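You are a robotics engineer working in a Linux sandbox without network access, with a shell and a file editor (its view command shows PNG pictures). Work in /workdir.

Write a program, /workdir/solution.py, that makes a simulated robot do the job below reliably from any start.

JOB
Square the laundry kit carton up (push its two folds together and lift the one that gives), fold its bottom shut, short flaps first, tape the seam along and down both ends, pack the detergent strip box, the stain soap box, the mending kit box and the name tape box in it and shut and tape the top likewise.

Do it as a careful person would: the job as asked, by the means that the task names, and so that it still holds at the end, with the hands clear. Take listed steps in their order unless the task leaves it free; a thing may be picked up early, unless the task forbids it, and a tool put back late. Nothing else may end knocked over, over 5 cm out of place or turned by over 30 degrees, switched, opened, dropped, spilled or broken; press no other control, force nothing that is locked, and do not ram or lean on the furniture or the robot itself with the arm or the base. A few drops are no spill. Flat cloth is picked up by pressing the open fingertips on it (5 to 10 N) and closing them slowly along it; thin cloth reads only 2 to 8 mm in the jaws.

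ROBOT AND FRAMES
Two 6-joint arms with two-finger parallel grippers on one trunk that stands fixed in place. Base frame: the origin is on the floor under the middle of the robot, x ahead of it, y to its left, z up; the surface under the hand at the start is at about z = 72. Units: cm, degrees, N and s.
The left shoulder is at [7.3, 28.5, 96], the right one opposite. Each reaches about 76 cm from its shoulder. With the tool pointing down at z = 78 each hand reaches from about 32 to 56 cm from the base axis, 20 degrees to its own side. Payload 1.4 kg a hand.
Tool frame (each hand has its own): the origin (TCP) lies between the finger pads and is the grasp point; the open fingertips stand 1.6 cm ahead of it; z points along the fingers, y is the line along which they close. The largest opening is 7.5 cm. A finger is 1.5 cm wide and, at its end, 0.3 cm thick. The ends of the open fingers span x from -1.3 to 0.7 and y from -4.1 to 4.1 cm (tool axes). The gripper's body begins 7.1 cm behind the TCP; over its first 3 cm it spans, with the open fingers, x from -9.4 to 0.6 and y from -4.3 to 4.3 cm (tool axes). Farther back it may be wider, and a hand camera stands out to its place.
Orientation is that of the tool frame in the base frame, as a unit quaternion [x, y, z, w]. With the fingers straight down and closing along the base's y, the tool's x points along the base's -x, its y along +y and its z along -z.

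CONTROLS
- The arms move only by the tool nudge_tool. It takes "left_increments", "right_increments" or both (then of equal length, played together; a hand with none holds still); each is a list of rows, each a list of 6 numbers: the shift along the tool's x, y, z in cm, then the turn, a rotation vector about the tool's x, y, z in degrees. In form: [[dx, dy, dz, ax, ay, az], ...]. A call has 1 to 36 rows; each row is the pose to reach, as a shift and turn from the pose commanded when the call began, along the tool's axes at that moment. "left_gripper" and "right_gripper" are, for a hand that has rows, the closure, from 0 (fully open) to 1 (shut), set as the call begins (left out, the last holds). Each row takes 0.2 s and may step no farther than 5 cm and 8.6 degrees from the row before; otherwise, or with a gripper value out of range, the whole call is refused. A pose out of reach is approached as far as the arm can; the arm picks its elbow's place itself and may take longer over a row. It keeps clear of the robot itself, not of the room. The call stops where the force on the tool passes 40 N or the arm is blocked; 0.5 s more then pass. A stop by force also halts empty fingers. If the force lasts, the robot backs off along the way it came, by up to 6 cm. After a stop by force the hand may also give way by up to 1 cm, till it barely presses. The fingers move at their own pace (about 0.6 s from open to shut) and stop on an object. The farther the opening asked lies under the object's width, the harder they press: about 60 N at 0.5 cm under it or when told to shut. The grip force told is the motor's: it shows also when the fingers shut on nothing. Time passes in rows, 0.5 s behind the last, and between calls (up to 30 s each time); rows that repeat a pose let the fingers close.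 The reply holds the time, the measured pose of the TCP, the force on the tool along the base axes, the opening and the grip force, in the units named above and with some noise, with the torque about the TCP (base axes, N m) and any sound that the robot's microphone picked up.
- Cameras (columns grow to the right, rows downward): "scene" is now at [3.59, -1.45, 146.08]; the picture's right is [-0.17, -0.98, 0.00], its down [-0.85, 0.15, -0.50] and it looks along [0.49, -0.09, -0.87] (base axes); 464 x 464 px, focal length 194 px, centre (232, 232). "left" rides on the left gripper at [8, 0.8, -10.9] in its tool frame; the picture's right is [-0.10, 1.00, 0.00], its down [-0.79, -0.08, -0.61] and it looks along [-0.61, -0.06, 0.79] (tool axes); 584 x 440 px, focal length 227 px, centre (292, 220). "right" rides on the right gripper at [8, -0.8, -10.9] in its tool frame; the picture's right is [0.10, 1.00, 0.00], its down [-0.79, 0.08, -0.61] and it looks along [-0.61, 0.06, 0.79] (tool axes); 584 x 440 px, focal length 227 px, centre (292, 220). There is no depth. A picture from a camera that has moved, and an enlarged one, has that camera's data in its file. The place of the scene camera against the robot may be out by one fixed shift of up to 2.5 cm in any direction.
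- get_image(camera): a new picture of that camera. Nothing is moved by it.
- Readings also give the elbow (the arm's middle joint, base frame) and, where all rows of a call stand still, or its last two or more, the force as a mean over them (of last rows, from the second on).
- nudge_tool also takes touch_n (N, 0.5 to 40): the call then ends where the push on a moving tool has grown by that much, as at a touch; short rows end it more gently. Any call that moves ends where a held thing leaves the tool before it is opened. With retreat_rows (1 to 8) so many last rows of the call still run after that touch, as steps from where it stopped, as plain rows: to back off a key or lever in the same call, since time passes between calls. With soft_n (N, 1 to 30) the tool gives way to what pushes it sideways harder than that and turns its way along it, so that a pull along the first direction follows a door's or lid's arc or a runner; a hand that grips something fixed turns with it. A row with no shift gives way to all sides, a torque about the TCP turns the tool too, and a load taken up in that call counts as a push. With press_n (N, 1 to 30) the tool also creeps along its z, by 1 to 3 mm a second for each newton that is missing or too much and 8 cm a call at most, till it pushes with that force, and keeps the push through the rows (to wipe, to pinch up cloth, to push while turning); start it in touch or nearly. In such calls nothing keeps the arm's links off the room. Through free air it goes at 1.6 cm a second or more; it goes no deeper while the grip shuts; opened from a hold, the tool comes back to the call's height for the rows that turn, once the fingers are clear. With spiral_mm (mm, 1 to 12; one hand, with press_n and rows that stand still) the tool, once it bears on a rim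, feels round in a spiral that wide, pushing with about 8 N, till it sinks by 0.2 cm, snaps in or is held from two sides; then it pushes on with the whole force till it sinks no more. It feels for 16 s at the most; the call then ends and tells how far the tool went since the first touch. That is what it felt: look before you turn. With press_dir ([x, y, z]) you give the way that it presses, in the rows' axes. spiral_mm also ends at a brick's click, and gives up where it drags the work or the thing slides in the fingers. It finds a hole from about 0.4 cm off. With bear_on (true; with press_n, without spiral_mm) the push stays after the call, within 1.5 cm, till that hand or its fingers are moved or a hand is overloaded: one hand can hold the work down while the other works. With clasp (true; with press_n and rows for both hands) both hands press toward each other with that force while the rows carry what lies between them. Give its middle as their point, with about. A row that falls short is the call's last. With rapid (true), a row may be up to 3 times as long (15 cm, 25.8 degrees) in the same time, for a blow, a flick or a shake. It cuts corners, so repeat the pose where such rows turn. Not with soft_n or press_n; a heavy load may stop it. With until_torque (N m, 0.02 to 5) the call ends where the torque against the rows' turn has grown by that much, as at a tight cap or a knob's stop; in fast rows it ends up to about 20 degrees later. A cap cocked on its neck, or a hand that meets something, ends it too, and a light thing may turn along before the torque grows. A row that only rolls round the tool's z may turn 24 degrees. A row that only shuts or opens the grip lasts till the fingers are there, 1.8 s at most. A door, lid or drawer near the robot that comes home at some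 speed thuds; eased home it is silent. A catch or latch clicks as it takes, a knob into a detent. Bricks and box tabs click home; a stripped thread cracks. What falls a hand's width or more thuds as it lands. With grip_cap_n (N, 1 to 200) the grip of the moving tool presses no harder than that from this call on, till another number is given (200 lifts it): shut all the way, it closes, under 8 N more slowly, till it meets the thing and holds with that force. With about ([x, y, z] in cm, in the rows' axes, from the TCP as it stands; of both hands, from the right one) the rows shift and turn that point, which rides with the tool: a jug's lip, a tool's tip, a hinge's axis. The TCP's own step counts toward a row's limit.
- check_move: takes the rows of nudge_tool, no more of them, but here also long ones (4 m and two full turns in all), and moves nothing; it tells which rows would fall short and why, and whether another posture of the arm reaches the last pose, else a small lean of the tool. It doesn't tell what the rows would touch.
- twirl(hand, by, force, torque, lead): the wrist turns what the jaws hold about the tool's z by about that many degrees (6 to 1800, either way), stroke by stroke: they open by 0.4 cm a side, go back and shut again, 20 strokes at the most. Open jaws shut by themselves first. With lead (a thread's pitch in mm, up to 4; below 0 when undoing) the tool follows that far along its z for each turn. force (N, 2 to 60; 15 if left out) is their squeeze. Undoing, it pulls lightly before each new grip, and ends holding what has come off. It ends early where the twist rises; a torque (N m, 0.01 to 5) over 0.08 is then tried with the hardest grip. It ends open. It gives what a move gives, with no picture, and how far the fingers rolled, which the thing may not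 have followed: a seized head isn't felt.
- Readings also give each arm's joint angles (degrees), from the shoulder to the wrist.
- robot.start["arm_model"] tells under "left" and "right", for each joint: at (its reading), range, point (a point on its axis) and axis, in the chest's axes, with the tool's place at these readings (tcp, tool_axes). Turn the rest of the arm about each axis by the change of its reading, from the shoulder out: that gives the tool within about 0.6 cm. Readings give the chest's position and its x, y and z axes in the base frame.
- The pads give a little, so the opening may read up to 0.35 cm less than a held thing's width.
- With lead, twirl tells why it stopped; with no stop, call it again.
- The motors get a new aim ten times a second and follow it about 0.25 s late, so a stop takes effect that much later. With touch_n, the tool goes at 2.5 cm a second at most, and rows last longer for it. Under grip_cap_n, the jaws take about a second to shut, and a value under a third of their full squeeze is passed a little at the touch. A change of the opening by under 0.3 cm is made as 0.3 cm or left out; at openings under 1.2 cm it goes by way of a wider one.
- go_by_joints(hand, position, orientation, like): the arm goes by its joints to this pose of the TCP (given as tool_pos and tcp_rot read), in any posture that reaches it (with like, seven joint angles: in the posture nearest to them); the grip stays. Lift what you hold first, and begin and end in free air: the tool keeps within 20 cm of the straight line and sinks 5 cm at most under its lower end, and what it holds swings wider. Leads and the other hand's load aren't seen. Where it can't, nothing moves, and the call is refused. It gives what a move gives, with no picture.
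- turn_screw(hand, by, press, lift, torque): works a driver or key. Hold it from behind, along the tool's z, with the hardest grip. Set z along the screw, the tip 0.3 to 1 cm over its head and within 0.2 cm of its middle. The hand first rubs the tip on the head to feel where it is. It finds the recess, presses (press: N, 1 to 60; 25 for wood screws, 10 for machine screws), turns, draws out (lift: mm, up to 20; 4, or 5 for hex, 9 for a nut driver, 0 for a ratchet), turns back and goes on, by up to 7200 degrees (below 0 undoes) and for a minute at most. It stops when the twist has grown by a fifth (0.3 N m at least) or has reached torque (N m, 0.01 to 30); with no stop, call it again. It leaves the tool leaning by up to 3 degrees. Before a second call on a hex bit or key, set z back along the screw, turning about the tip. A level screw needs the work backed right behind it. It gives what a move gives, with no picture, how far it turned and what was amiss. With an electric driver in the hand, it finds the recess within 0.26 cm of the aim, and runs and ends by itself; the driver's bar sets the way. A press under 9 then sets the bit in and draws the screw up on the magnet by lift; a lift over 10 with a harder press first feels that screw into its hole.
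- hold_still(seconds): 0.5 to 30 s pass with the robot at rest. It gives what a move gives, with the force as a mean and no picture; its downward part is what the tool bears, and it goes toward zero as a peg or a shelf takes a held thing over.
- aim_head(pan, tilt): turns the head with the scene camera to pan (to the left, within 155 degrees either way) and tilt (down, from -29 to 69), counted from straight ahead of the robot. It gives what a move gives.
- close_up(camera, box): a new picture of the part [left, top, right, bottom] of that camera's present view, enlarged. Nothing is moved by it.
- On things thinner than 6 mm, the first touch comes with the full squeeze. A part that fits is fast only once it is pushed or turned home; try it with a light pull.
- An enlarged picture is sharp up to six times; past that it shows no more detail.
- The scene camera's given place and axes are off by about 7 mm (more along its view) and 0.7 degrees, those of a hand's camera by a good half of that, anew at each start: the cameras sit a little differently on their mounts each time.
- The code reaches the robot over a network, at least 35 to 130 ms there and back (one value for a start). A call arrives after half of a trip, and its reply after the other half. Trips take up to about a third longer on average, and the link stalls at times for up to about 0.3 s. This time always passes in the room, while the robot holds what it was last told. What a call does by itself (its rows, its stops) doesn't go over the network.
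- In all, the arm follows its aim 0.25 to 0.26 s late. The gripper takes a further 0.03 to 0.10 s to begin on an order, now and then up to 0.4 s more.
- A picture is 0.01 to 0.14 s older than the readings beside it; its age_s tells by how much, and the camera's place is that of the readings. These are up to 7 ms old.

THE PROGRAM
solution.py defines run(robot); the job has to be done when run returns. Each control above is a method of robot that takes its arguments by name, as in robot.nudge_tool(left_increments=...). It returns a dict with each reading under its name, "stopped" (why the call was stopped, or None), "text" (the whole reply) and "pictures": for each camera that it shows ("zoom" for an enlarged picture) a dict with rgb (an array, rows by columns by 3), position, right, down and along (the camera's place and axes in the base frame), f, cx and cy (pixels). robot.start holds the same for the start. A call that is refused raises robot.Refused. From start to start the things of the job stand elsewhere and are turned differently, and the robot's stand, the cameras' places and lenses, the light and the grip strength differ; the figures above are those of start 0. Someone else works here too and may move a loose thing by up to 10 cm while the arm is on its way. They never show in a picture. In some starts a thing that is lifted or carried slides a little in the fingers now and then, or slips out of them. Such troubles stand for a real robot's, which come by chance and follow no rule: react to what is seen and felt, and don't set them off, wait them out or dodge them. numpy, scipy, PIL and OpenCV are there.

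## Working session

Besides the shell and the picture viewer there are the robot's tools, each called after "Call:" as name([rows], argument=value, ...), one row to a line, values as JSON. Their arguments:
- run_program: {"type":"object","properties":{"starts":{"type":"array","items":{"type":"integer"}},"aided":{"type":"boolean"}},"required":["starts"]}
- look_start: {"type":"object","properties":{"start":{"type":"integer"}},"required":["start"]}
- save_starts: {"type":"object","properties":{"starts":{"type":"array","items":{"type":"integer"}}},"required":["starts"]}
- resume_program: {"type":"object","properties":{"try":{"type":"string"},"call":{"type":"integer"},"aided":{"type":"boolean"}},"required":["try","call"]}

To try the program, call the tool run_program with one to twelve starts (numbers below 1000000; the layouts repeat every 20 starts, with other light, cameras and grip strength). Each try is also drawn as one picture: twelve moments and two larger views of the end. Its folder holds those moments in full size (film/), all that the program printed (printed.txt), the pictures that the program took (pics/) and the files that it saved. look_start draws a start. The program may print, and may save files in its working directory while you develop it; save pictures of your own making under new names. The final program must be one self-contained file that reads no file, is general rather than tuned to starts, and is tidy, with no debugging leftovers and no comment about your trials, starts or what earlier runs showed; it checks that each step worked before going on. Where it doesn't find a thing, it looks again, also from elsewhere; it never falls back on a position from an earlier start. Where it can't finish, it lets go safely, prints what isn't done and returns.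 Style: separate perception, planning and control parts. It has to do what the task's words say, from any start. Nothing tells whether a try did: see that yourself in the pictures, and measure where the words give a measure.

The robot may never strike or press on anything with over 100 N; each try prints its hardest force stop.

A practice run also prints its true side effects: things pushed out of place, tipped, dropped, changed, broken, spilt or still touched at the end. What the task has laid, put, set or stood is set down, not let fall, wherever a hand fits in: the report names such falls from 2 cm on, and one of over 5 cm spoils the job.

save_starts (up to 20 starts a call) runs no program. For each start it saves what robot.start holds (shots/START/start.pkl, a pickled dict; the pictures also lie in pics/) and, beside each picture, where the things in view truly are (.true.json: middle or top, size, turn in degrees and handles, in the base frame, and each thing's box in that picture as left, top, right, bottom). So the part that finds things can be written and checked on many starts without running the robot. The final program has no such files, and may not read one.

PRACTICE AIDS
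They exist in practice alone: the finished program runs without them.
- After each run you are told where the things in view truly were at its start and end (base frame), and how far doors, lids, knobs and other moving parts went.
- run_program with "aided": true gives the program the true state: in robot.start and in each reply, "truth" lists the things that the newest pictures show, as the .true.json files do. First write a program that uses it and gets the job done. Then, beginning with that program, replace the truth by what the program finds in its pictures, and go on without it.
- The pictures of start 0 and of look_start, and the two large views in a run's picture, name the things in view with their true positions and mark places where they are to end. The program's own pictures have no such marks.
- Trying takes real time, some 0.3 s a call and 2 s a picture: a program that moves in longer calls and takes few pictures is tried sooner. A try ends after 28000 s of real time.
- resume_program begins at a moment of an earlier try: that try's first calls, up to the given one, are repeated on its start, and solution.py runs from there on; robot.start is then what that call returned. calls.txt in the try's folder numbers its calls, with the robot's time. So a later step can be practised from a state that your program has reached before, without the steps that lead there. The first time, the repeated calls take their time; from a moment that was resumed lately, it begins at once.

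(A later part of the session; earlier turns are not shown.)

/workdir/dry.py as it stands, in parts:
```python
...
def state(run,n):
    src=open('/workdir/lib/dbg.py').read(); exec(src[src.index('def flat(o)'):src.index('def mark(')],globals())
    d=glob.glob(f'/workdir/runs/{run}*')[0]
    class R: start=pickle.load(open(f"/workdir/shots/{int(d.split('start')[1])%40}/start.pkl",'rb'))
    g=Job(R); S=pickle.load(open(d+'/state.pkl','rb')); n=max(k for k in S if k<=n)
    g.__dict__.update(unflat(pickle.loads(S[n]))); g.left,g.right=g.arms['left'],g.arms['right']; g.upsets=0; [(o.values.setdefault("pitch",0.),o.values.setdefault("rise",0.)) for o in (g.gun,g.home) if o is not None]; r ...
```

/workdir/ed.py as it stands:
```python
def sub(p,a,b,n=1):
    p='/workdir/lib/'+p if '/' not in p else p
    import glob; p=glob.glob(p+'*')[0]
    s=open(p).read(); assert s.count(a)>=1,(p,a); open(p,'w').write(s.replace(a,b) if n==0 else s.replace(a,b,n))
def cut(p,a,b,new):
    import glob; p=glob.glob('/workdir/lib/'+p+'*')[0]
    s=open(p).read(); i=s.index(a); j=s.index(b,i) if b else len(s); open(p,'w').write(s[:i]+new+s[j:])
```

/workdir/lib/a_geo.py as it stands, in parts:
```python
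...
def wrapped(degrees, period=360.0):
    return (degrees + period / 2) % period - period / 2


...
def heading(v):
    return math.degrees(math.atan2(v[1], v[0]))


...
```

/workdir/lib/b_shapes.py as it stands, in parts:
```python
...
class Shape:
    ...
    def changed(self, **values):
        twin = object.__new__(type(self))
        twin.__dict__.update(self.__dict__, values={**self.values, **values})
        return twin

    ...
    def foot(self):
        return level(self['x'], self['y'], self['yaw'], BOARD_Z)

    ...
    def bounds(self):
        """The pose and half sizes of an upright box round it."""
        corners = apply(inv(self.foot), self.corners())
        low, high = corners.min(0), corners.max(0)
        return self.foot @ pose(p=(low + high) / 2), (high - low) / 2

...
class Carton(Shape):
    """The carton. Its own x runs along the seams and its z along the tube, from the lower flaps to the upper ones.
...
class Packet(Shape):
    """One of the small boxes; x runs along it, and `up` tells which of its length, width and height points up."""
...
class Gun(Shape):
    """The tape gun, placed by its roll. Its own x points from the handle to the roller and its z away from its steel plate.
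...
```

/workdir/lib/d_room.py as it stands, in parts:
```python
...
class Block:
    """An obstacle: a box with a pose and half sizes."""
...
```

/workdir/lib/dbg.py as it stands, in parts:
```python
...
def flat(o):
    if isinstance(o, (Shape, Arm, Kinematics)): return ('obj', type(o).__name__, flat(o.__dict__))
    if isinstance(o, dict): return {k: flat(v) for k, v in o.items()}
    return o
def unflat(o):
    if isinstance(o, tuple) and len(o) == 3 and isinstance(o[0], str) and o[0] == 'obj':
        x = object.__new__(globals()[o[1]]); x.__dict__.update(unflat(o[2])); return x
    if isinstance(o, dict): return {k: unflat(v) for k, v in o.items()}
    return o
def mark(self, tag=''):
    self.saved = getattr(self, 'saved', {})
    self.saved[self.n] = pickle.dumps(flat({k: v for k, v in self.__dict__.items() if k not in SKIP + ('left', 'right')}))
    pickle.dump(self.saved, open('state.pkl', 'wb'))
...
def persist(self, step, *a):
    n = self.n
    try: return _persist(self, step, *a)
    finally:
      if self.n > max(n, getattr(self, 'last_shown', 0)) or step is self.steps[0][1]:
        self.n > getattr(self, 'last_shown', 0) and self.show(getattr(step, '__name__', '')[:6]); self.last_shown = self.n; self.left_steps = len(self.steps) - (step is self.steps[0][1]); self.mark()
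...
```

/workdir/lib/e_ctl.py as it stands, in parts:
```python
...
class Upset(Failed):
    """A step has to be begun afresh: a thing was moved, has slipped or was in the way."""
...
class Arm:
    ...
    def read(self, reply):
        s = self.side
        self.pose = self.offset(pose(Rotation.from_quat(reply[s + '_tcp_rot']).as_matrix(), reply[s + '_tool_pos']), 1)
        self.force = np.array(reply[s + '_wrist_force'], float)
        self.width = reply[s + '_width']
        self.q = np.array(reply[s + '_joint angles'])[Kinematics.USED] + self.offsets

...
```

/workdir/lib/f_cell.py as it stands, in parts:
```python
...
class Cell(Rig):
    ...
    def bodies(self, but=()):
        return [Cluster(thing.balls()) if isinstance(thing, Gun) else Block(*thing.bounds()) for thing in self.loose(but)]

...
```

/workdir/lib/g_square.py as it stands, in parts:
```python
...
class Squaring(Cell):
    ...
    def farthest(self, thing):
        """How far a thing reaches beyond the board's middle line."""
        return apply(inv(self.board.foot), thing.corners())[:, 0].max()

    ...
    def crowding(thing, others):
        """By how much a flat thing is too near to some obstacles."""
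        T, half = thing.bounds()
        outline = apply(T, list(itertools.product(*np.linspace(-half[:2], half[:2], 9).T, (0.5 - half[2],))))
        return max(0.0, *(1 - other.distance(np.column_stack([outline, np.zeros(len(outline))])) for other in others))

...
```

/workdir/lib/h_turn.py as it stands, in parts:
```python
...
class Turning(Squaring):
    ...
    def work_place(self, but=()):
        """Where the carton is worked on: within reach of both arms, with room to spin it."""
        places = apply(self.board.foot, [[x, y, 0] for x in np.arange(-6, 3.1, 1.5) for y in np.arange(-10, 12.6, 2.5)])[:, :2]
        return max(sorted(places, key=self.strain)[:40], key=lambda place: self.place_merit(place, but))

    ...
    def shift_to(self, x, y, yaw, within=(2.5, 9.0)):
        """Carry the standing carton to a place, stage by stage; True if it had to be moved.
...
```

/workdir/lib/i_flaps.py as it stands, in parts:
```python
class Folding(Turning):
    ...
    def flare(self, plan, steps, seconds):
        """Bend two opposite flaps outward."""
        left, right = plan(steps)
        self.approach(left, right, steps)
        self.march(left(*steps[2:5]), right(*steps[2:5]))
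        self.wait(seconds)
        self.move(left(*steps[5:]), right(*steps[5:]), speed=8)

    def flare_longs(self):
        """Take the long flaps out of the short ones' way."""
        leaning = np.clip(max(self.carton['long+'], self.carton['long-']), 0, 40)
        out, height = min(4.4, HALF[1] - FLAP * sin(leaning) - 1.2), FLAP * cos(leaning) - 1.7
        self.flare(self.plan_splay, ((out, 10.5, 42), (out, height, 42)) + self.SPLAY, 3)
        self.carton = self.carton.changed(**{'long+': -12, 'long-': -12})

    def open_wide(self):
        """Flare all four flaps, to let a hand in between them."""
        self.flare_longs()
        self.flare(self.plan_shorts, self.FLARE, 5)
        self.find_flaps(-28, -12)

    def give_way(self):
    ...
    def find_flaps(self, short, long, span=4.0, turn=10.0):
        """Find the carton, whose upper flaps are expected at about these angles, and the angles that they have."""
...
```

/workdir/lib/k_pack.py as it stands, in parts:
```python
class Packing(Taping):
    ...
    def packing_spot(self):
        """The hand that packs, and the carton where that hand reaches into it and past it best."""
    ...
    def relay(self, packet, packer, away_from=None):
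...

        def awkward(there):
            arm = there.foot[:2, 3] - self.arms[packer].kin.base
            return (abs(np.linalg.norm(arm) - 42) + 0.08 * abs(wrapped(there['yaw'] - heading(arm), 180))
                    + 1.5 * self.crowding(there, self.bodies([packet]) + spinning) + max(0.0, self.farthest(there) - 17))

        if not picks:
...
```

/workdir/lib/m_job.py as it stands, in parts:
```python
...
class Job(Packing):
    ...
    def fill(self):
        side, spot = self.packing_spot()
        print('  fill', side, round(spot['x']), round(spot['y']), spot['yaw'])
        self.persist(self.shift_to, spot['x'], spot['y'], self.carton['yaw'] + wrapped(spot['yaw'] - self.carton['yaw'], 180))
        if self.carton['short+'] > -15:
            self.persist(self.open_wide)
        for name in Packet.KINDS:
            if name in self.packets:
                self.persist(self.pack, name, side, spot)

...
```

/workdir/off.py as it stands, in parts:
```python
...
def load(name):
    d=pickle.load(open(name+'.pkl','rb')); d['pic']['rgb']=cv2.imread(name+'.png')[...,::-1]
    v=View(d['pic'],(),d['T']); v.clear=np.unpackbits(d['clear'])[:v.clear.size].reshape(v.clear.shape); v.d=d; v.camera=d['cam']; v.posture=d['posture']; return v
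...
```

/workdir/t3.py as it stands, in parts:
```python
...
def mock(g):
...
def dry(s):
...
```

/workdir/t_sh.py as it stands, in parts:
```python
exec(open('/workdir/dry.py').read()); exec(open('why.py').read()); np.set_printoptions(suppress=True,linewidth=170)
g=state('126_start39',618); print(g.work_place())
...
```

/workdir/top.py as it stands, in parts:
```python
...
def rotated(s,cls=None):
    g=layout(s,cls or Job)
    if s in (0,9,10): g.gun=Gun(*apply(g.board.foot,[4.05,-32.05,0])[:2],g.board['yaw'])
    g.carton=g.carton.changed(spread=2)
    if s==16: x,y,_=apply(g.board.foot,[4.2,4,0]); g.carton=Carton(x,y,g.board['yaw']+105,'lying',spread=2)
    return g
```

```bash
cd /workdir && cat > e1.py <<'EOF'
from ed import *
sub('m_',"""        self.persist(self.shift_to, spot['x'], spot['y'], self.carton['yaw'] + wrapped(spot['yaw'] - self.carton['yaw'], 180))
        if self.carton['short+'] > -15:
            self.persist(self.open_wide)
""","""        if max(self.carton['short+'], self.carton['short-']) > -15:
            self.persist(self.open_wide, spot.foot[:2, 3] if side == 'left' else self.work_place(), spot['yaw'])
""")
sub('i_','''    def open_wide(self):
        """Flare all four flaps, to let a hand in between them."""
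        self.flare_longs()
        self.flare(self.plan_shorts, self.FLARE, 5)
        self.find_flaps(-28, -12)
''','''    def open_wide(self, place, yaw):
        """Flare all four flaps at a place that both hands reach, to let a hand in between them."""
        self.shift_to(*place, self.carton['yaw'] + wrapped(yaw - self.carton['yaw'], 180))
        self.flare_longs()
        self.flare(self.plan_shorts, self.FLARE, 5)
        self.find_flaps(-28, -12, 7, 16)
        print('  flared', [round(self.carton[name]) for name in Carton.UPPER])
        if max(self.carton['short+'], self.carton['short-']) > -8 and self.upsets < 2:
            self.carton = self.carton.changed(**dict.fromkeys(Carton.UPPER, -10))
            raise Upset('a short flap has not stayed flared')
''')
sub('k_',"""        def awkward(there):
            arm = there.foot[:2, 3] - self.arms[packer].kin.base
            return (abs(np.linalg.norm(arm) - 42) + 0.08 * abs(wrapped(there['yaw'] - heading(arm), 180))
                    + 1.5 * self.crowding(there, self.bodies([packet]) + spinning) + max(0.0, self.farthest(there) - 17))
""","""        def awkward(there):
            arm, (T, half) = there.foot[:2, 3] - self.arms[packer].kin.base, self.carton.bounds()
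            return (abs(np.linalg.norm(arm) - 42) + 0.08 * abs(wrapped(there['yaw'] - heading(arm), 180)) + max(0.0, self.farthest(there) - 17)
                    + 1.5 * self.crowding(there, self.bodies([packet]) + spinning + [Block(T, half + [3, 3, 0])]))
""")
EOF
python3 e1.py && cat > t4.py <<'EOF'
exec(open('/workdir/t3.py').read().split("def dry")[0])
for s in (0,9,10):
    g=rotated(s); mock(g); g.gun=Gun(26,-45,43); g.packets={n:Packet(55,-10+6*i,0,n) for i,n in enumerate(Packet.KINDS)}
    p=g.work_place()
    g.carton=Carton(*p,0,'upright'); side,sp=g.packing_spot()
    print(s,p.round(),side,sp.foot[:2,3].round(),sp['yaw'])
    g.shift_to(*p,sp['yaw']); print()
    g.carton=g.carton.changed(**dict(zip(Carton.UPPER, (-28, -15) * 2)))
    g.shift_to(sp['x'],sp['y'],sp['yaw'],(3.5,10)); print()
    g.shift_to(*p,-27); print()
EOF
python3 t4.py; cat > t8.py <<'EOF'
import glob,pickle,sys
exec(open('/workdir/dry.py').read())
src=open('/workdir/lib/dbg.py').read(); exec(src[src.index('def flat(o)'):src.index('def mark(')],globals())
for d in sorted(glob.glob('runs/13[4-7]*')):
    try: S=pickle.load(open(d+'/state.pkl','rb'))
    except Exception as e: continue
    for n in sorted(S):
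        st=unflat(pickle.loads(S[n])); c=st['carton']
        if c is not None and c.stance=='upright' and c['short+']<-5 and len(st['packets'])==4:
            print(d,n,[round(c[k]) for k in Carton.UPPER]); break
EOF
python3 t8.py
```

```text
0 [ 34. -15.] right [ 28. -26.] -35.0
[-35:4.0]c
[0:1.4]c
[8:1.8]c
9 [ 35. -15.] right [ 30. -27.] -33.0
[-33:4.0]c
[0:3.5]c
[6:3.6]c
10 [ 34. -16.] right [ 31. -25.] -32.0
[-32:4.0]c
[0:3.6]c
[5:3.8]c
runs/134_start36 501 [-30, -20, -35, -20]
runs/137_start25 519 [-30, -21, -35, -20]
runs/137_start30 586 [-26, -20, 35, -23]
runs/137_start33 462 [-29, -21, 3, -20]
runs/137_start38 590 [-27, -20, -32, -17]
runs/137_start39 472 [-29, -19, -33, -20]
```

```bash
cd /workdir && ./mkj x4 && cat lib/x4.py && sed -n 60,157p lib/dbg.py && ls shots | tr '\n' ' '
```

```text
def run(robot):
    logged(lambda: Job(robot).work())
def resumed(cls, robot, run='', at=None):
    import glob, os
    best = []
    for f in [f for f in sorted(glob.glob(f'/workdir/runs/{run}*/state.pkl'))[::-1] if int(f.split('/')[3].split('_')[0]) >= 75][:200]:
        for n, b in pickle.load(open(f, 'rb')).items():
            if at and n != at: continue
            arms = pickle.loads(b)['arms']
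            best.append((round(sum(np.abs(a[2]['q'] - a[2]['offsets'] - np.array(robot.start[s + '_joint angles'])[Kinematics.USED]).sum() for s, a in arms.items()), 1), len(best), os.path.dirname(f), n))
    miss, _, d, n = min(best); print('resumed', d[-11:], n, miss)
    class R: start = pickle.load(open(f"/workdir/shots/{int(d.split('start')[1]) % 40}/start.pkl", 'rb'))
    g = cls(R); g.robot = robot; g.saved = pickle.load(open(d + '/state.pkl', 'rb'))
    g.__dict__.update(unflat(pickle.loads(g.saved[n]))); g.left, g.right = g.arms['left'], g.arms['right']
    for a in g.arms.values(): a.kin.range[2, 0] = Kinematics.STRETCHED + a.offsets[2]; [a.__dict__.setdefault(k, None) for k in ('astray', 'held', 'hold')]
    for o in (g.gun, g.home):
        if o is not None: o.__dict__.setdefault('up', Gun.FLAT)
    for k, v in g.packets.items(): g.packets[k] = Packet(v['x'], v['y'], v['yaw'], k)
    if 'left_tool_pos' in robot.start: g.reply = robot.start
    g.upsets = 0
    if miss > 3:
        for a in g.arms.values(): a.read(robot.start); a.astray = True
    return g
Cell.mark = mark
def true_frame(g):
    loc = {'front': [0, 0, -7.67], 'back': [0, 0, 7.67], 'left': [0, 11.15, 0], 'right': [0, -11.15, 0]}
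    a, b = [], []
    for n, t in g.truth.items():
        w = n.split()
        if n == 'c': a.append(loc['front']); b.append(t['centre'])
        elif w[0] == 'c' and w[-1] == 'wall': a.append(loc[w[1]]); b.append(t['centre'])
        elif w[0] == 'c' and w[-1] == 'flap':
            h = (5.05 if w[1] in ('front', 'back') else 4.65) * (1 if w[2] == 'top' else -1)
            a.append(np.add(loc[w[1]], [h, 0, 0])); b.append(t['pivot'])
    if len(a) < 3 or abs(g.truth.get('c left wall', {'now': 90})['now'] - 90) > 20: return None
    a, b = np.array(a, float), np.array(b, float)
    R = Rotation.align_vectors(b - b.mean(0), a - a.mean(0))[0].as_matrix()
    return pose(R, b.mean(0) - R @ a.mean(0))
def show(g, tag=''):
    C = true_frame(g); s = f"#{g.n} {g.reply['t']:.0f}s {tag}"
    if C is not None: s += f" {C[0, 3]:.0f},{C[1, 3]:.0f},{C[2, 3]:.0f}/{wrapped(heading(C[:3, 1]), 180):.0f}"
    for n, t in sorted(g.truth.items()):
        w = n.split()
        if 'now' in t and (n == 'c left wall' or (w[-1] == 'flap' and abs(t['now']) > 1.5)):
            if abs(t['now'] - g.__dict__.setdefault('shown', {}).get(n, 0)) > 2.5: s += f" {w[1][0].upper()}{w[2][0]}={t['now']:.0f}"; g.shown[n] = t['now']
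    if g.carton: s += f" | {g.carton['x']:.0f},{g.carton['y']:.0f}/{wrapped(g.carton['yaw'], 180):.0f} " + ','.join(f'{g.carton[k]:.0f}' for k in ('spread',) + Carton.UPPER)
    s += ' ' + ' '.join(sorted({w for h in g.heard for w in re.findall('rip|snap|thud|crack|click', h)})); g.heard = []
    print(s)
Cell.show = show
_fitted = fitted
def fitted(shape, views, *a, **k):
    r = _fitted(shape, views, *a, **k)
    if r[1] < 0.55 or Rig.VERBOSE: print('  fit', getattr(shape, 'name', type(shape).__name__)[:6], round(r[1], 2), len(views), getattr(shape, 'up', ''))
    return r
_ranked, _choose_pair = Cell.ranked, choose_pair
def plan(self, side, options, way, least=-0.5, **limits):
    _, left, choice, _ = self.ranked(side, options, way, **limits)[0]
    if left < 1 or Rig.VERBOSE: print('  plan', way.__qualname__.split('.')[1], side, round(left, 1), choice)
    if left < least: raise Failed(f'the {side} arm has no room for its next move')
    return choice
def choose_pair(*a, **k):
    r = _choose_pair(*a, **k)
    if r[0] < 1 or Rig.VERBOSE: print('  pair', round(r[0], 1), r[1:])
    return r
Cell.plan = plan
def steps(g, *names):
    for name in names:
        try: (getattr(g, name) if isinstance(name, str) else name)()
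        except Failed as e: print('FAILED', e); g.show(); return False
        g.show(name if isinstance(name, str) else ''); g.mark()
    return True
_move = Rig.move
Rig.SPLIT = False
def move(self, left=None, right=None, **k):
    n = max(len(w) if isinstance(w, list) else 1 for w in (left, right))
    if not Rig.SPLIT or n == 1 or k.get('spin') == 42: return _move(self, left, right, **k)
    for i in range(n):
        why = _move(self, *(w[min(i, len(w) - 1)] if isinstance(w, list) else w for w in (left, right)), **{**k, 'hold': k.get('hold', 0) * (i == n - 1)})
        if why: return why
Rig.move = move

_persist = Job.persist
def persist(self, step, *a):
    n = self.n
    try: return _persist(self, step, *a)
    finally:
      if self.n > max(n, getattr(self, 'last_shown', 0)) or step is self.steps[0][1]:
        self.n > getattr(self, 'last_shown', 0) and self.show(getattr(step, '__name__', '')[:6]); self.last_shown = self.n; self.left_steps = len(self.steps) - (step is self.steps[0][1]); self.mark()
Job.persist = persist
def go_on(robot, left=None, run='', at=None):
    g = resumed(Job, robot, run, at); g.steps = g.steps[-(left or g.left_steps):]
    return g
def logged(fn, n=2):
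    import builtins
    log = open('log.txt', 'w'); say = builtins.print; last = []
    def quiet(*a, **k):
        say(*a, file=log, flush=True); last.append(' '.join(map(str, a))[:150])
    globals()['print'] = quiet
    try: fn()
    finally: say('\n'.join(last[-n:]))
0 1 10 11 12 13 14 15 16 17 18 19 2 20 21 22 23 24 25 26 27 28 29 3 30 31 32 33 34 35 36 37 38 39 4 5 6 7 8 9 
```

Call:
run_program(starts=[20,29,30,31,33,39,41,42,43,44,46,47], aided=true)

```text
start 20: the program ran to its end; ended at 350 s after 157 calls; force stops 0; side effects: none; picture: runs/139_start20/film.png
truly, at the start (base frame, cm): laundry kit carton middle [34.5, -21.4, 73.1], turned -137.0 degrees; detergent strip box middle [51.0, -18.0, 74.3], turned -47.0 degrees; laundry kit carton inside top [31.5, -18.1, 80.7], turned -137.0 degrees; stain soap box middle [59.0, -6.1, 74.4], turned 102.0 degrees; mending kit box middle [43.9, -6.5, 74.0], turned 53.0 degrees; name tape box middle [51.1, 6.4, 74.1], turned 61.0 degrees; laundry kit carton left bottom flap middle [31.3, -12.8, 73.7], turned to 0.0 degrees (shut 90.0, open 0.0); laundry kit carton front bottom flap middle [28.4, -14.9, 73.1], turned to 0.0 degrees (shut 90.0, open 0.0); laundry kit carton back wall middle [23.6, -31.6, 74.0], turned to 178.0 degrees (shut 90.0, open 0.0); black work board middle [29.0, -27.9, 72.4], turned -137.0 degrees; laundry kit carton back top flap middle [29.7, -38.1, 74.0], turned to 0.0 degrees (shut 90.0, open 0.0); laundry kit carton back bottom flap middle [17.5, -25.2, 74.0], turned to 0.0 degrees (shut 90.0, open 0.0); laundry kit carton left wall middle [37.1, -19.0, 73.7], turned to 2.0 degrees (shut 90.0, open 0.0); laundry kit carton front top flap middle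 [40.6, -27.8, 73.1], turned to 0.0 degrees (shut 90.0, open 0.0); laundry kit carton left top flap middle [42.9, -25.1, 73.7], turned to 0.0 degrees (shut 90.0, open 0.0); carton leaflet middle [55.5, -48.4, 85.3], turned -142.0 degrees
truly, at the end (base frame, cm): laundry kit carton middle [24.0, -12.6, 73.1], turned -101.0 degrees; detergent strip box middle [54.5, -20.7, 74.3], turned 62.0 degrees; laundry kit carton inside top [19.6, -11.8, 80.7], turned -101.0 degrees; stain soap box middle [59.0, -6.1, 74.4], turned 102.0 degrees; mending kit box middle [40.1, -34.0, 74.0], turned 31.0 degrees; name tape box middle [51.1, 6.4, 74.1], turned 61.0 degrees; laundry kit carton front top flap middle [32.7, -14.3, 73.1], turned to 0.0 degrees (shut 90.0, open 0.0); laundry kit carton left top flap middle [32.9, -10.8, 73.7], turned to 0.4 degrees (shut 90.0, open 0.0); laundry kit carton left bottom flap middle [16.3, -7.6, 73.7], turned to 0.0 degrees (shut 90.0, open 0.0); carton leaflet middle [55.5, -48.4, 85.3], turned -142.0 degrees; laundry kit carton left wall middle [24.6, -9.2, 73.7], turned to 2.0 degrees (shut 90.0, open 0.0); laundry kit carton back top flap middle [29.9, -29.0, 74.0], turned to 0.4 degrees (shut 90.0, open 0.0); black work board middle [29.0, -27.9, 72.4], turned -137.0 degrees; laundry kit carton front bottom flap middle [15.2, -11.0, 73.1], turned to 0.0 degrees (shut 90.0, open 0.0); laundry kit carton back wall middle [21.2, -27.4, 74.0], turned to 178.0 degrees (shut 90.0, open 0.0); laundry kit carton back bottom flap middle [12.4, -25.7, 74.0], turned to 0.0 degrees (shut 90.0, open 0.0)
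truly, parts that move: laundry kit carton left bottom flap turns from 90 (shut) to 0 (open) degrees: 0 at the start, 0 to 0 on the way, 0 at the end; laundry kit carton front bottom flap turns from 90 (shut) to 0 (open) degrees: 0 at the start, 0 to 0 on the way, 0 at the end; laundry kit carton back wall turns from 90 (shut) to 0 (open) degrees: 178 at the start, 178 to 178 on the way, 178 at the end; laundry kit carton back top flap turns from 90 (shut) to 0 (open) degrees: 0 at the start, 0 to 0.4 on the way, 0.4 at the end; laundry kit carton back bottom flap turns from 90 (shut) to 0 (open) degrees: 0 at the start, 0 to 0 on the way, 0 at the end; laundry kit carton left wall turns from 90 (shut) to 0 (open) degrees: 2 at the start, 2 to 2 on the way, 2 at the end; laundry kit carton front top flap turns from 90 (shut) to 0 (open) degrees: 0 at the start, 0 to 0 on the way, 0 at the end; laundry kit carton left top flap turns from 90 (shut) to 0 (open) degrees: 0 at the start, 0 to 0.4 on the way, 0.4 at the end
  folds -3.6 (0, 0, 13) (12, -7)
Stopped: the hands have no room at the folds. Not done: square the carton up; stand it on its top flaps; fold the bottom shut; tape the bottom; turn t

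start 29: the program ran to its end; ended at 2537 s after 1176 calls; force stops 19, the hardest at 45 N; side effects: none; picture: runs/139_start29/film.png
truly, at the start (base frame, cm): detergent strip box middle [61.3, -19.2, 74.3], turned -7.0 degrees; laundry kit carton inside top [32.6, -18.3, 80.7], turned -135.0 degrees; stain soap box middle [55.6, 2.4, 74.4], turned -75.0 degrees; mending kit box middle [40.7, -3.8, 74.0], turned 131.0 degrees; name tape box middle [45.0, 4.0, 74.1], turned -138.0 degrees; laundry kit carton back wall middle [25.2, -32.1, 74.0], turned to 178.0 degrees (shut 90.0, open 0.0); black work board middle [30.5, -28.2, 72.4], turned -135.0 degrees; laundry kit carton left bottom flap middle [32.3, -13.0, 73.7], turned to 0.0 degrees (shut 90.0, open 0.0); laundry kit carton back bottom flap middle [18.9, -25.8, 74.0], turned to 0.0 degrees (shut 90.0, open 0.0); laundry kit carton back top flap middle [31.5, -38.3, 74.0], turned to 0.0 degrees (shut 90.0, open 0.0); laundry kit carton left wall middle [38.3, -19.0, 73.7], turned to 2.0 degrees (shut 90.0, open 0.0); laundry kit carton front bottom flap middle [29.5, -15.2, 73.1], turned to 0.0 degrees (shut 90.0, open 0.0); laundry kit carton front top flap middle [42.1, -27.7, 73.1], turned to 0.0 degrees (shut 90.0, open 0.0); laundry kit carton left top flap middle [44.3, -25.0, 73.7], turned to 0.0 degrees (shut 90.0, open 0.0); carton leaflet middle [50.9, -55.4, 85.3], turned -144.0 degrees; red tape gun middle [7.5, -51.8, 75.8], turned -45.0 degrees
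truly, at the end (base frame, cm): laundry kit carton middle [31.3, -18.2, 78.1], turned 120.0 degrees; laundry kit carton front top flap middle [34.6, -16.3, 83.2], turned to 90.2 degrees (shut 90.0, open 0.0); laundry kit carton left top flap middle [41.8, -21.0, 82.2], turned to 98.5 degrees (shut 90.0, open 0.0); laundry kit carton right top flap middle [34.3, -8.2, 82.8], turned to 90.0 degrees (shut 90.0, open 0.0); laundry kit carton back top flap middle [41.5, -12.8, 83.2], turned to 90.3 degrees (shut 90.0, open 0.0); laundry kit carton right wall middle [32.5, -4.9, 78.1], turned to 91.4 degrees (shut 90.0, open 0.0); laundry kit carton left wall middle [43.6, -24.3, 78.1], turned to 91.4 degrees (shut 90.0, open 0.0); black work board middle [30.7, -28.2, 72.4], turned -135.0 degrees; laundry kit carton back wall middle [44.8, -10.9, 78.1], turned to 88.6 degrees (shut 90.0, open 0.0); red tape gun middle [8.0, -51.9, 75.8], turned -25.0 degrees; carton leaflet middle [50.9, -55.4, 85.3], turned -144.0 degrees
truly, parts that move: laundry kit carton back wall turns from 90 (shut) to 0 (open) degrees: 178 at the start, 45.4 to 178 on the way, 88.6 at the end; laundry kit carton left bottom flap turns from 90 (shut) to 0 (open) degrees: 0 at the start, 0 to 155.6 on the way, 91.4 at the end; laundry kit carton back bottom flap turns from 90 (shut) to 0 (open) degrees: 0 at the start, -34.9 to 90.5 on the way, 90 at the end; laundry kit carton back top flap turns from 90 (shut) to 0 (open) degrees: 0 at the start, -38.2 to 90.4 on the way, 90.3 at the end; laundry kit carton left wall turns from 90 (shut) to 0 (open) degrees: 2 at the start, 2 to 134.6 on the way, 91.4 at the end; laundry kit carton front bottom flap turns from 90 (shut) to 0 (open) degrees: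 0 at the start, -39.5 to 90.7 on the way, 90 at the end; laundry kit carton front top flap turns from 90 (shut) to 0 (open) degrees: 0 at the start, -39.6 to 91.1 on the way, 90.2 at the end; laundry kit carton left top flap turns from 90 (shut) to 0 (open) degrees: 0 at the start, -56.7 to 162 on the way, 98.5 at the end
  width 2.25 [-0. -1. 13.]
#1176 2536s finish 38,-15,78/-61 | 39,-14/-60 90,90,90,90,90

start 30: the program ran to its end; ended at 4523 s after 1991 calls; force stops 6, the hardest at 48 N; side effects: none; picture: runs/139_start30/film.png
truly, at the start (base frame, cm): detergent strip box middle [59.0, -16.4, 74.3], turned 22.0 degrees; laundry kit carton inside top [32.9, -17.1, 80.7], turned -134.0 degrees; stain soap box middle [67.4, -7.0, 74.4], turned 148.0 degrees; mending kit box middle [48.9, -1.2, 74.0], turned -131.0 degrees; name tape box middle [44.9, 5.5, 74.1], turned -137.0 degrees; laundry kit carton back top flap middle [32.1, -37.1, 74.0], turned to 0.0 degrees (shut 90.0, open 0.0); laundry kit carton front top flap middle [42.5, -26.3, 73.1], turned to 0.0 degrees (shut 90.0, open 0.0); laundry kit carton left top flap middle [44.7, -23.5, 73.7], turned to 0.0 degrees (shut 90.0, open 0.0); black work board middle [30.9, -27.0, 72.4], turned -134.0 degrees; laundry kit carton back wall middle [25.7, -30.9, 74.0], turned to 178.0 degrees (shut 90.0, open 0.0); laundry kit carton left wall middle [38.5, -17.6, 73.7], turned to 2.0 degrees (shut 90.0, open 0.0); laundry kit carton left bottom flap middle [32.4, -11.7, 73.7], turned to 0.0 degrees (shut 90.0, open 0.0); laundry kit carton front bottom flap middle [29.7, -14.0, 73.1], turned to 0.0 degrees (shut 90.0, open 0.0); laundry kit carton back bottom flap middle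 [19.3, -24.8, 74.0], turned to 0.0 degrees (shut 90.0, open 0.0); carton leaflet middle [62.2, -46.7, 85.3], turned -133.0 degrees; red tape gun middle [8.2, -50.9, 75.8], turned -44.0 degrees
truly, at the end (base frame, cm): laundry kit carton middle [31.3, -16.6, 78.1], turned 119.0 degrees; laundry kit carton right top flap middle [34.5, -6.2, 82.8], turned to 89.8 degrees (shut 90.0, open 0.0); laundry kit carton left top flap middle [41.3, -19.3, 82.2], turned to 99.2 degrees (shut 90.0, open 0.0); laundry kit carton right wall middle [32.5, -2.9, 78.1], turned to 87.6 degrees (shut 90.0, open 0.0); laundry kit carton left wall middle [43.3, -22.5, 78.1], turned to 87.6 degrees (shut 90.0, open 0.0); laundry kit carton front top flap middle [34.7, -14.8, 83.2], turned to 90.1 degrees (shut 90.0, open 0.0); laundry kit carton back top flap middle [41.1, -10.6, 83.2], turned to 90.2 degrees (shut 90.0, open 0.0); black work board middle [31.2, -27.5, 72.4], turned -134.0 degrees; laundry kit carton back wall middle [44.5, -8.8, 78.1], turned to 92.4 degrees (shut 90.0, open 0.0); carton leaflet middle [62.2, -46.7, 85.3], turned -133.0 degrees; red tape gun middle [9.1, -51.2, 75.8], turned -24.0 degrees
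truly, parts that move: laundry kit carton back top flap turns from 90 (shut) to 0 (open) degrees: 0 at the start, -40.4 to 90.3 on the way, 90.2 at the end; laundry kit carton front top flap turns from 90 (shut) to 0 (open) degrees: 0 at the start, -41.3 to 90.3 on the way, 90.1 at the end; laundry kit carton left top flap turns from 90 (shut) to 0 (open) degrees: 0 at the start, -56.6 to 164.5 on the way, 99.2 at the end; laundry kit carton back wall turns from 90 (shut) to 0 (open) degrees: 178 at the start, 45.5 to 178 on the way, 92.4 at the end; laundry kit carton left wall turns from 90 (shut) to 0 (open) degrees: 2 at the start, 2 to 134.5 on the way, 87.6 at the end; laundry kit carton left bottom flap turns from 90 (shut) to 0 (open) degrees: 0 at the start, 0 to 167.8 on the way, 98.3 at the end; laundry kit carton front bottom flap turns from 90 (shut) to 0 (open) degrees: 0 at the start, -24.8 to 90.7 on the way, 89.9 at the end; laundry kit carton back bottom flap turns from 90 (shut) to 0 (open) degrees: 0 at the start, -41.8 to 90.7 on the way, 89.9 at the end
  width 2.41 [ 0. -4. 26.]
#1991 4523s finish 38,-13,78/-61 | 38,-13/-63 90,90,90,90,90

start 31: the program ran to its end; ended at 1841 s after 924 calls; force stops 0; side effects: none; picture: runs/139_start31/film.png
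truly, at the start (base frame, cm): laundry kit carton middle [35.2, -8.9, 73.1], turned -89.0 degrees; detergent strip box middle [43.7, 13.5, 74.3], turned 75.0 degrees; laundry kit carton inside top [30.7, -9.0, 80.7], turned -89.0 degrees; stain soap box middle [36.5, 25.5, 74.4], turned 18.0 degrees; mending kit box middle [30.9, 13.5, 74.0], turned -86.0 degrees; name tape box middle [23.7, 7.9, 74.1], turned -93.0 degrees; laundry kit carton back wall middle [35.3, -23.9, 74.0], turned to 178.0 degrees (shut 90.0, open 0.0); black work board middle [36.3, -17.4, 72.4], turned -89.0 degrees; laundry kit carton back top flap middle [44.2, -23.8, 74.0], turned to 0.0 degrees (shut 90.0, open 0.0); laundry kit carton left wall middle [35.1, -5.4, 73.7], turned to 2.0 degrees (shut 90.0, open 0.0); laundry kit carton back bottom flap middle [26.5, -24.0, 74.0], turned to 0.0 degrees (shut 90.0, open 0.0); laundry kit carton right wall middle [35.4, -27.4, 73.3], turned to 2.0 degrees (shut 90.0, open 0.0); laundry kit carton front top flap middle [44.1, -8.8, 73.1], turned to 0.0 degrees (shut 90.0, open 0.0); laundry kit carton front bottom flap middle [26.3, -9.0, 73.1], turned to 0.0 degrees (shut 90.0, open 0.0); laundry kit carton left top flap middle [43.6, -5.3, 73.7], turned to 0.0 degrees (shut 90.0, open 0.0); laundry kit carton right top flap middle [43.9, -27.3, 73.3], turned to -0.0 degrees (shut 90.0, open 0.0)
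truly, at the end (base frame, cm): laundry kit carton middle [32.5, -15.2, 78.1], turned 123.0 degrees; laundry kit carton right top flap middle [34.9, -4.5, 82.8], turned to 90.0 degrees (shut 90.0, open 0.0); laundry kit carton front top flap middle [35.7, -13.1, 83.2], turned to 90.3 degrees (shut 90.0, open 0.0); laundry kit carton right wall middle [32.6, -1.4, 78.1], turned to 87.4 degrees (shut 90.0, open 0.0); laundry kit carton back top flap middle [41.8, -8.4, 83.2], turned to 90.3 degrees (shut 90.0, open 0.0); laundry kit carton left top flap middle [42.7, -17.0, 82.3], turned to 97.4 degrees (shut 90.0, open 0.0); laundry kit carton back wall middle [45.0, -6.3, 78.1], turned to 92.6 degrees (shut 90.0, open 0.0); black work board middle [36.3, -17.5, 72.4], turned -89.0 degrees; laundry kit carton left wall middle [44.9, -20.1, 78.1], turned to 87.4 degrees (shut 90.0, open 0.0); carton leaflet middle [70.4, -6.1, 85.3], turned -74.0 degrees
truly, parts that move: laundry kit carton back wall turns from 90 (shut) to 0 (open) degrees: 178 at the start, 45.4 to 178 on the way, 92.6 at the end; laundry kit carton back top flap turns from 90 (shut) to 0 (open) degrees: 0 at the start, -38.1 to 90.3 on the way, 90.3 at the end; laundry kit carton left wall turns from 90 (shut) to 0 (open) degrees: 2 at the start, 2 to 134.6 on the way, 87.4 at the end; laundry kit carton back bottom flap turns from 90 (shut) to 0 (open) degrees: 0 at the start, -40.3 to 90.6 on the way, 90 at the end; laundry kit carton right wall turns from 90 (shut) to 0 (open) degrees: 2 at the start, 2 to 134.6 on the way, 87.4 at the end; laundry kit carton front top flap turns from 90 (shut) to 0 (open) degrees: 0 at the start, -40.9 to 90.5 on the way, 90.3 at the end; laundry kit carton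 front bottom flap turns from 90 (shut) to 0 (open) degrees: 0 at the start, -33.7 to 90.6 on the way, 90 at the end; laundry kit carton left top flap turns from 90 (shut) to 0 (open) degrees: 0 at the start, -63.7 to 160.9 on the way, 97.4 at the end
  width 2.17 [-2.  1. -0.]
#924 1841s finish 39,-11,78/-56 | 39,-11/-57 90,90,90,90,90

start 33: the program ran to its end; ended at 1893 s after 803 calls; force stops 0; side effects: none; picture: runs/139_start33/film.png
truly, at the start (base frame, cm): laundry kit carton middle [34.1, -8.1, 73.1], turned -91.0 degrees; detergent strip box middle [50.5, 15.6, 74.3], turned 104.0 degrees; laundry kit carton inside top [29.7, -8.0, 80.7], turned -91.0 degrees; stain soap box middle [33.7, 25.9, 74.4], turned -167.0 degrees; mending kit box middle [30.7, 14.5, 74.0], turned -88.0 degrees; name tape box middle [23.3, 16.7, 74.1], turned -94.0 degrees; black work board middle [34.9, -16.6, 72.4], turned -91.0 degrees; laundry kit carton back wall middle [33.8, -23.1, 74.0], turned to 178.0 degrees (shut 90.0, open 0.0); laundry kit carton left wall middle [34.2, -4.6, 73.7], turned to 2.0 degrees (shut 90.0, open 0.0); laundry kit carton front top flap middle [43.0, -8.3, 73.1], turned to 0.0 degrees (shut 90.0, open 0.0); laundry kit carton back top flap middle [42.7, -23.3, 74.0], turned to 0.0 degrees (shut 90.0, open 0.0); laundry kit carton left top flap middle [42.7, -4.8, 73.7], turned to 0.0 degrees (shut 90.0, open 0.0); laundry kit carton front bottom flap middle [25.3, -7.9, 73.1], turned to 0.0 degrees (shut 90.0, open 0.0); laundry kit carton back bottom flap middle [24.9, -22.9, 74.0], turned to 0.0 degrees (shut 90.0, open 0.0); laundry kit carton left bottom flap middle [25.7, -4.4, 73.7], turned to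 0.0 degrees (shut 90.0, open 0.0); carton leaflet middle [64.6, -16.3, 85.3], turned -90.0 degrees
truly, at the end (base frame, cm): laundry kit carton middle [31.2, -15.1, 78.1], turned 129.0 degrees; laundry kit carton right top flap middle [32.4, -4.3, 82.8], turned to 90.0 degrees (shut 90.0, open 0.0); laundry kit carton front top flap middle [34.1, -12.7, 83.2], turned to 90.3 degrees (shut 90.0, open 0.0); laundry kit carton left top flap middle [41.6, -15.9, 82.3], turned to 98.2 degrees (shut 90.0, open 0.0); laundry kit carton right wall middle [29.9, -1.4, 78.1], turned to 88.8 degrees (shut 90.0, open 0.0); laundry kit carton back top flap middle [39.9, -7.5, 83.2], turned to 90.3 degrees (shut 90.0, open 0.0); laundry kit carton left wall middle [44.1, -18.8, 78.1], turned to 88.8 degrees (shut 90.0, open 0.0); black work board middle [35.0, -16.7, 72.4], turned -91.0 degrees; laundry kit carton back wall middle [42.9, -5.1, 78.1], turned to 91.2 degrees (shut 90.0, open 0.0); red tape gun middle [34.2, -49.8, 75.8], turned -2.0 degrees; carton leaflet middle [64.6, -16.3, 85.3], turned -90.0 degrees
truly, parts that move: laundry kit carton back wall turns from 90 (shut) to 0 (open) degrees: 178 at the start, 45.4 to 178 on the way, 91.2 at the end; laundry kit carton left wall turns from 90 (shut) to 0 (open) degrees: 2 at the start, 2 to 134.6 on the way, 88.8 at the end; laundry kit carton front top flap turns from 90 (shut) to 0 (open) degrees: 0 at the start, -39.4 to 90.7 on the way, 90.3 at the end; laundry kit carton back top flap turns from 90 (shut) to 0 (open) degrees: 0 at the start, -41.2 to 90.3 on the way, 90.3 at the end; laundry kit carton left top flap turns from 90 (shut) to 0 (open) degrees: 0 at the start, -58.9 to 162 on the way, 98.2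 at the end; laundry kit carton front bottom flap turns from 90 (shut) to 0 (open) degrees: 0 at the start, -29.2 to 90.7 on the way, 90 at the end; laundry kit carton back bottom flap turns from 90 (shut) to 0 (open) degrees: 0 at the start, -40.8 to 90.8 on the way, 90 at the end; laundry kit carton left bottom flap turns from 90 (shut) to 0 (open) degrees: 0 at the start, 0 to 161.4 on the way, 95 at the end
  width 2.17 [-1.  0. -0.]
#803 1891s finish 37,-10,78/-50 | 37,-10/-52 90,90,90,90,90

start 39: the program did not end by itself; ended at 58 s after 23 calls; force stops 0; side effects: none; picture: runs/139_start39/film.png
truly, at the start (base frame, cm): laundry kit carton middle [34.8, 6.2, 73.1], turned -92.0 degrees; detergent strip box middle [55.0, 28.0, 74.2], turned -47.0 degrees; laundry kit carton inside top [30.3, 6.4, 80.7], turned -92.0 degrees; stain soap box middle [40.4, 27.3, 74.4], turned 95.0 degrees; mending kit box middle [31.7, 28.9, 74.0], turned -89.0 degrees; name tape box middle [24.3, 31.2, 74.1], turned -95.0 degrees; laundry kit carton back bottom flap middle [25.3, -8.4, 74.0], turned to 0.0 degrees (shut 90.0, open 0.0); laundry kit carton front bottom flap middle [25.9, 6.6, 73.1], turned to 0.0 degrees (shut 90.0, open 0.0); laundry kit carton left bottom flap middle [26.5, 10.1, 73.7], turned to 0.0 degrees (shut 90.0, open 0.0); laundry kit carton back wall middle [34.2, -8.8, 74.0], turned to 178.0 degrees (shut 90.0, open 0.0); black work board middle [35.4, -2.3, 72.4], turned -92.0 degrees; laundry kit carton left wall middle [34.9, 9.7, 73.7], turned to 2.0 degrees (shut 90.0, open 0.0); laundry kit carton back top flap middle [43.0, -9.2, 74.0], turned to 0.0 degrees (shut 90.0, open 0.0); laundry kit carton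 front top flap middle [43.7, 5.8, 73.1], turned to 0.0 degrees (shut 90.0, open 0.0); laundry kit carton left top flap middle [43.4, 9.4, 73.7], turned to 0.0 degrees (shut 90.0, open 0.0); red tape gun middle [34.4, -35.3, 75.8], turned -2.0 degrees
truly, at the end (base frame, cm): laundry kit carton middle [34.8, 6.2, 73.1], turned -92.0 degrees; detergent strip box middle [55.0, 28.0, 74.2], turned -47.0 degrees; laundry kit carton inside top [30.3, 6.4, 80.7], turned -92.0 degrees; stain soap box middle [40.4, 27.3, 74.4], turned 95.0 degrees; mending kit box middle [31.7, 28.9, 74.0], turned -89.0 degrees; name tape box middle [24.3, 31.2, 74.1], turned -95.0 degrees; red tape gun middle [34.4, -35.3, 75.8], turned -2.0 degrees; laundry kit carton left bottom flap middle [26.5, 10.1, 73.7], turned to 0.0 degrees (shut 90.0, open 0.0); laundry kit carton left wall middle [34.9, 9.7, 73.7], turned to 2.0 degrees (shut 90.0, open 0.0); laundry kit carton front bottom flap middle [25.9, 6.6, 73.1], turned to 0.0 degrees (shut 90.0, open 0.0); laundry kit carton right bottom flap middle [25.5, -11.9, 73.3], turned to -0.0 degrees (shut 90.0, open 0.0); laundry kit carton right wall middle [34.0, -12.3, 73.3], turned to 2.0 degrees (shut 90.0, open 0.0); laundry kit carton back bottom flap middle [25.3, -8.4, 74.0], turned to 0.0 degrees (shut 90.0, open 0.0); laundry kit carton back wall middle [34.2, -8.8, 74.0], turned to 178.0 degrees (shut 90.0, open 0.0); laundry kit carton right top flap middle [42.5, -12.6, 73.3], turned to -0.0 degrees (shut 90.0, open 0.0); laundry kit carton left top flap middle [43.4, 9.4, 73.7], turned to 0.0 degrees (shut 90.0, open 0.0)
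truly, parts that move: laundry kit carton back bottom flap turns from 90 (shut) to 0 (open) degrees: 0 at the start, 0 to 0 on the way, 0 at the end; laundry kit carton front bottom flap turns from 90 (shut) to 0 (open) degrees: 0 at the start, 0 to 0 on the way, 0 at the end; laundry kit carton left bottom flap turns from 90 (shut) to 0 (open) degrees: 0 at the start, 0 to 0 on the way, 0 at the end; laundry kit carton back wall turns from 90 (shut) to 0 (open) degrees: 178 at the start, 178 to 178 on the way, 178 at the end; laundry kit carton left wall turns from 90 (shut) to 0 (open) degrees: 2 at the start, 2 to 2 on the way, 2 at the end; laundry kit carton back top flap turns from 90 (shut) to 0 (open) degrees: 0 at the start, 0 to 0 on the way, 0 at the end; laundry kit carton front top flap turns from 90 (shut) to 0 (open) degrees: 0 at the start, 0 to 0 on the way, 0 at the end; laundry kit carton left top flap turns from 90 (shut) to 0 (open) degrees: 0 at the start, 0 to 0 on the way, 0 at the end

start 41: the program ran to its end; ended at 1444 s after 808 calls; force stops 2, the hardest at 53 N; side effects: none; picture: runs/139_start41/film.png
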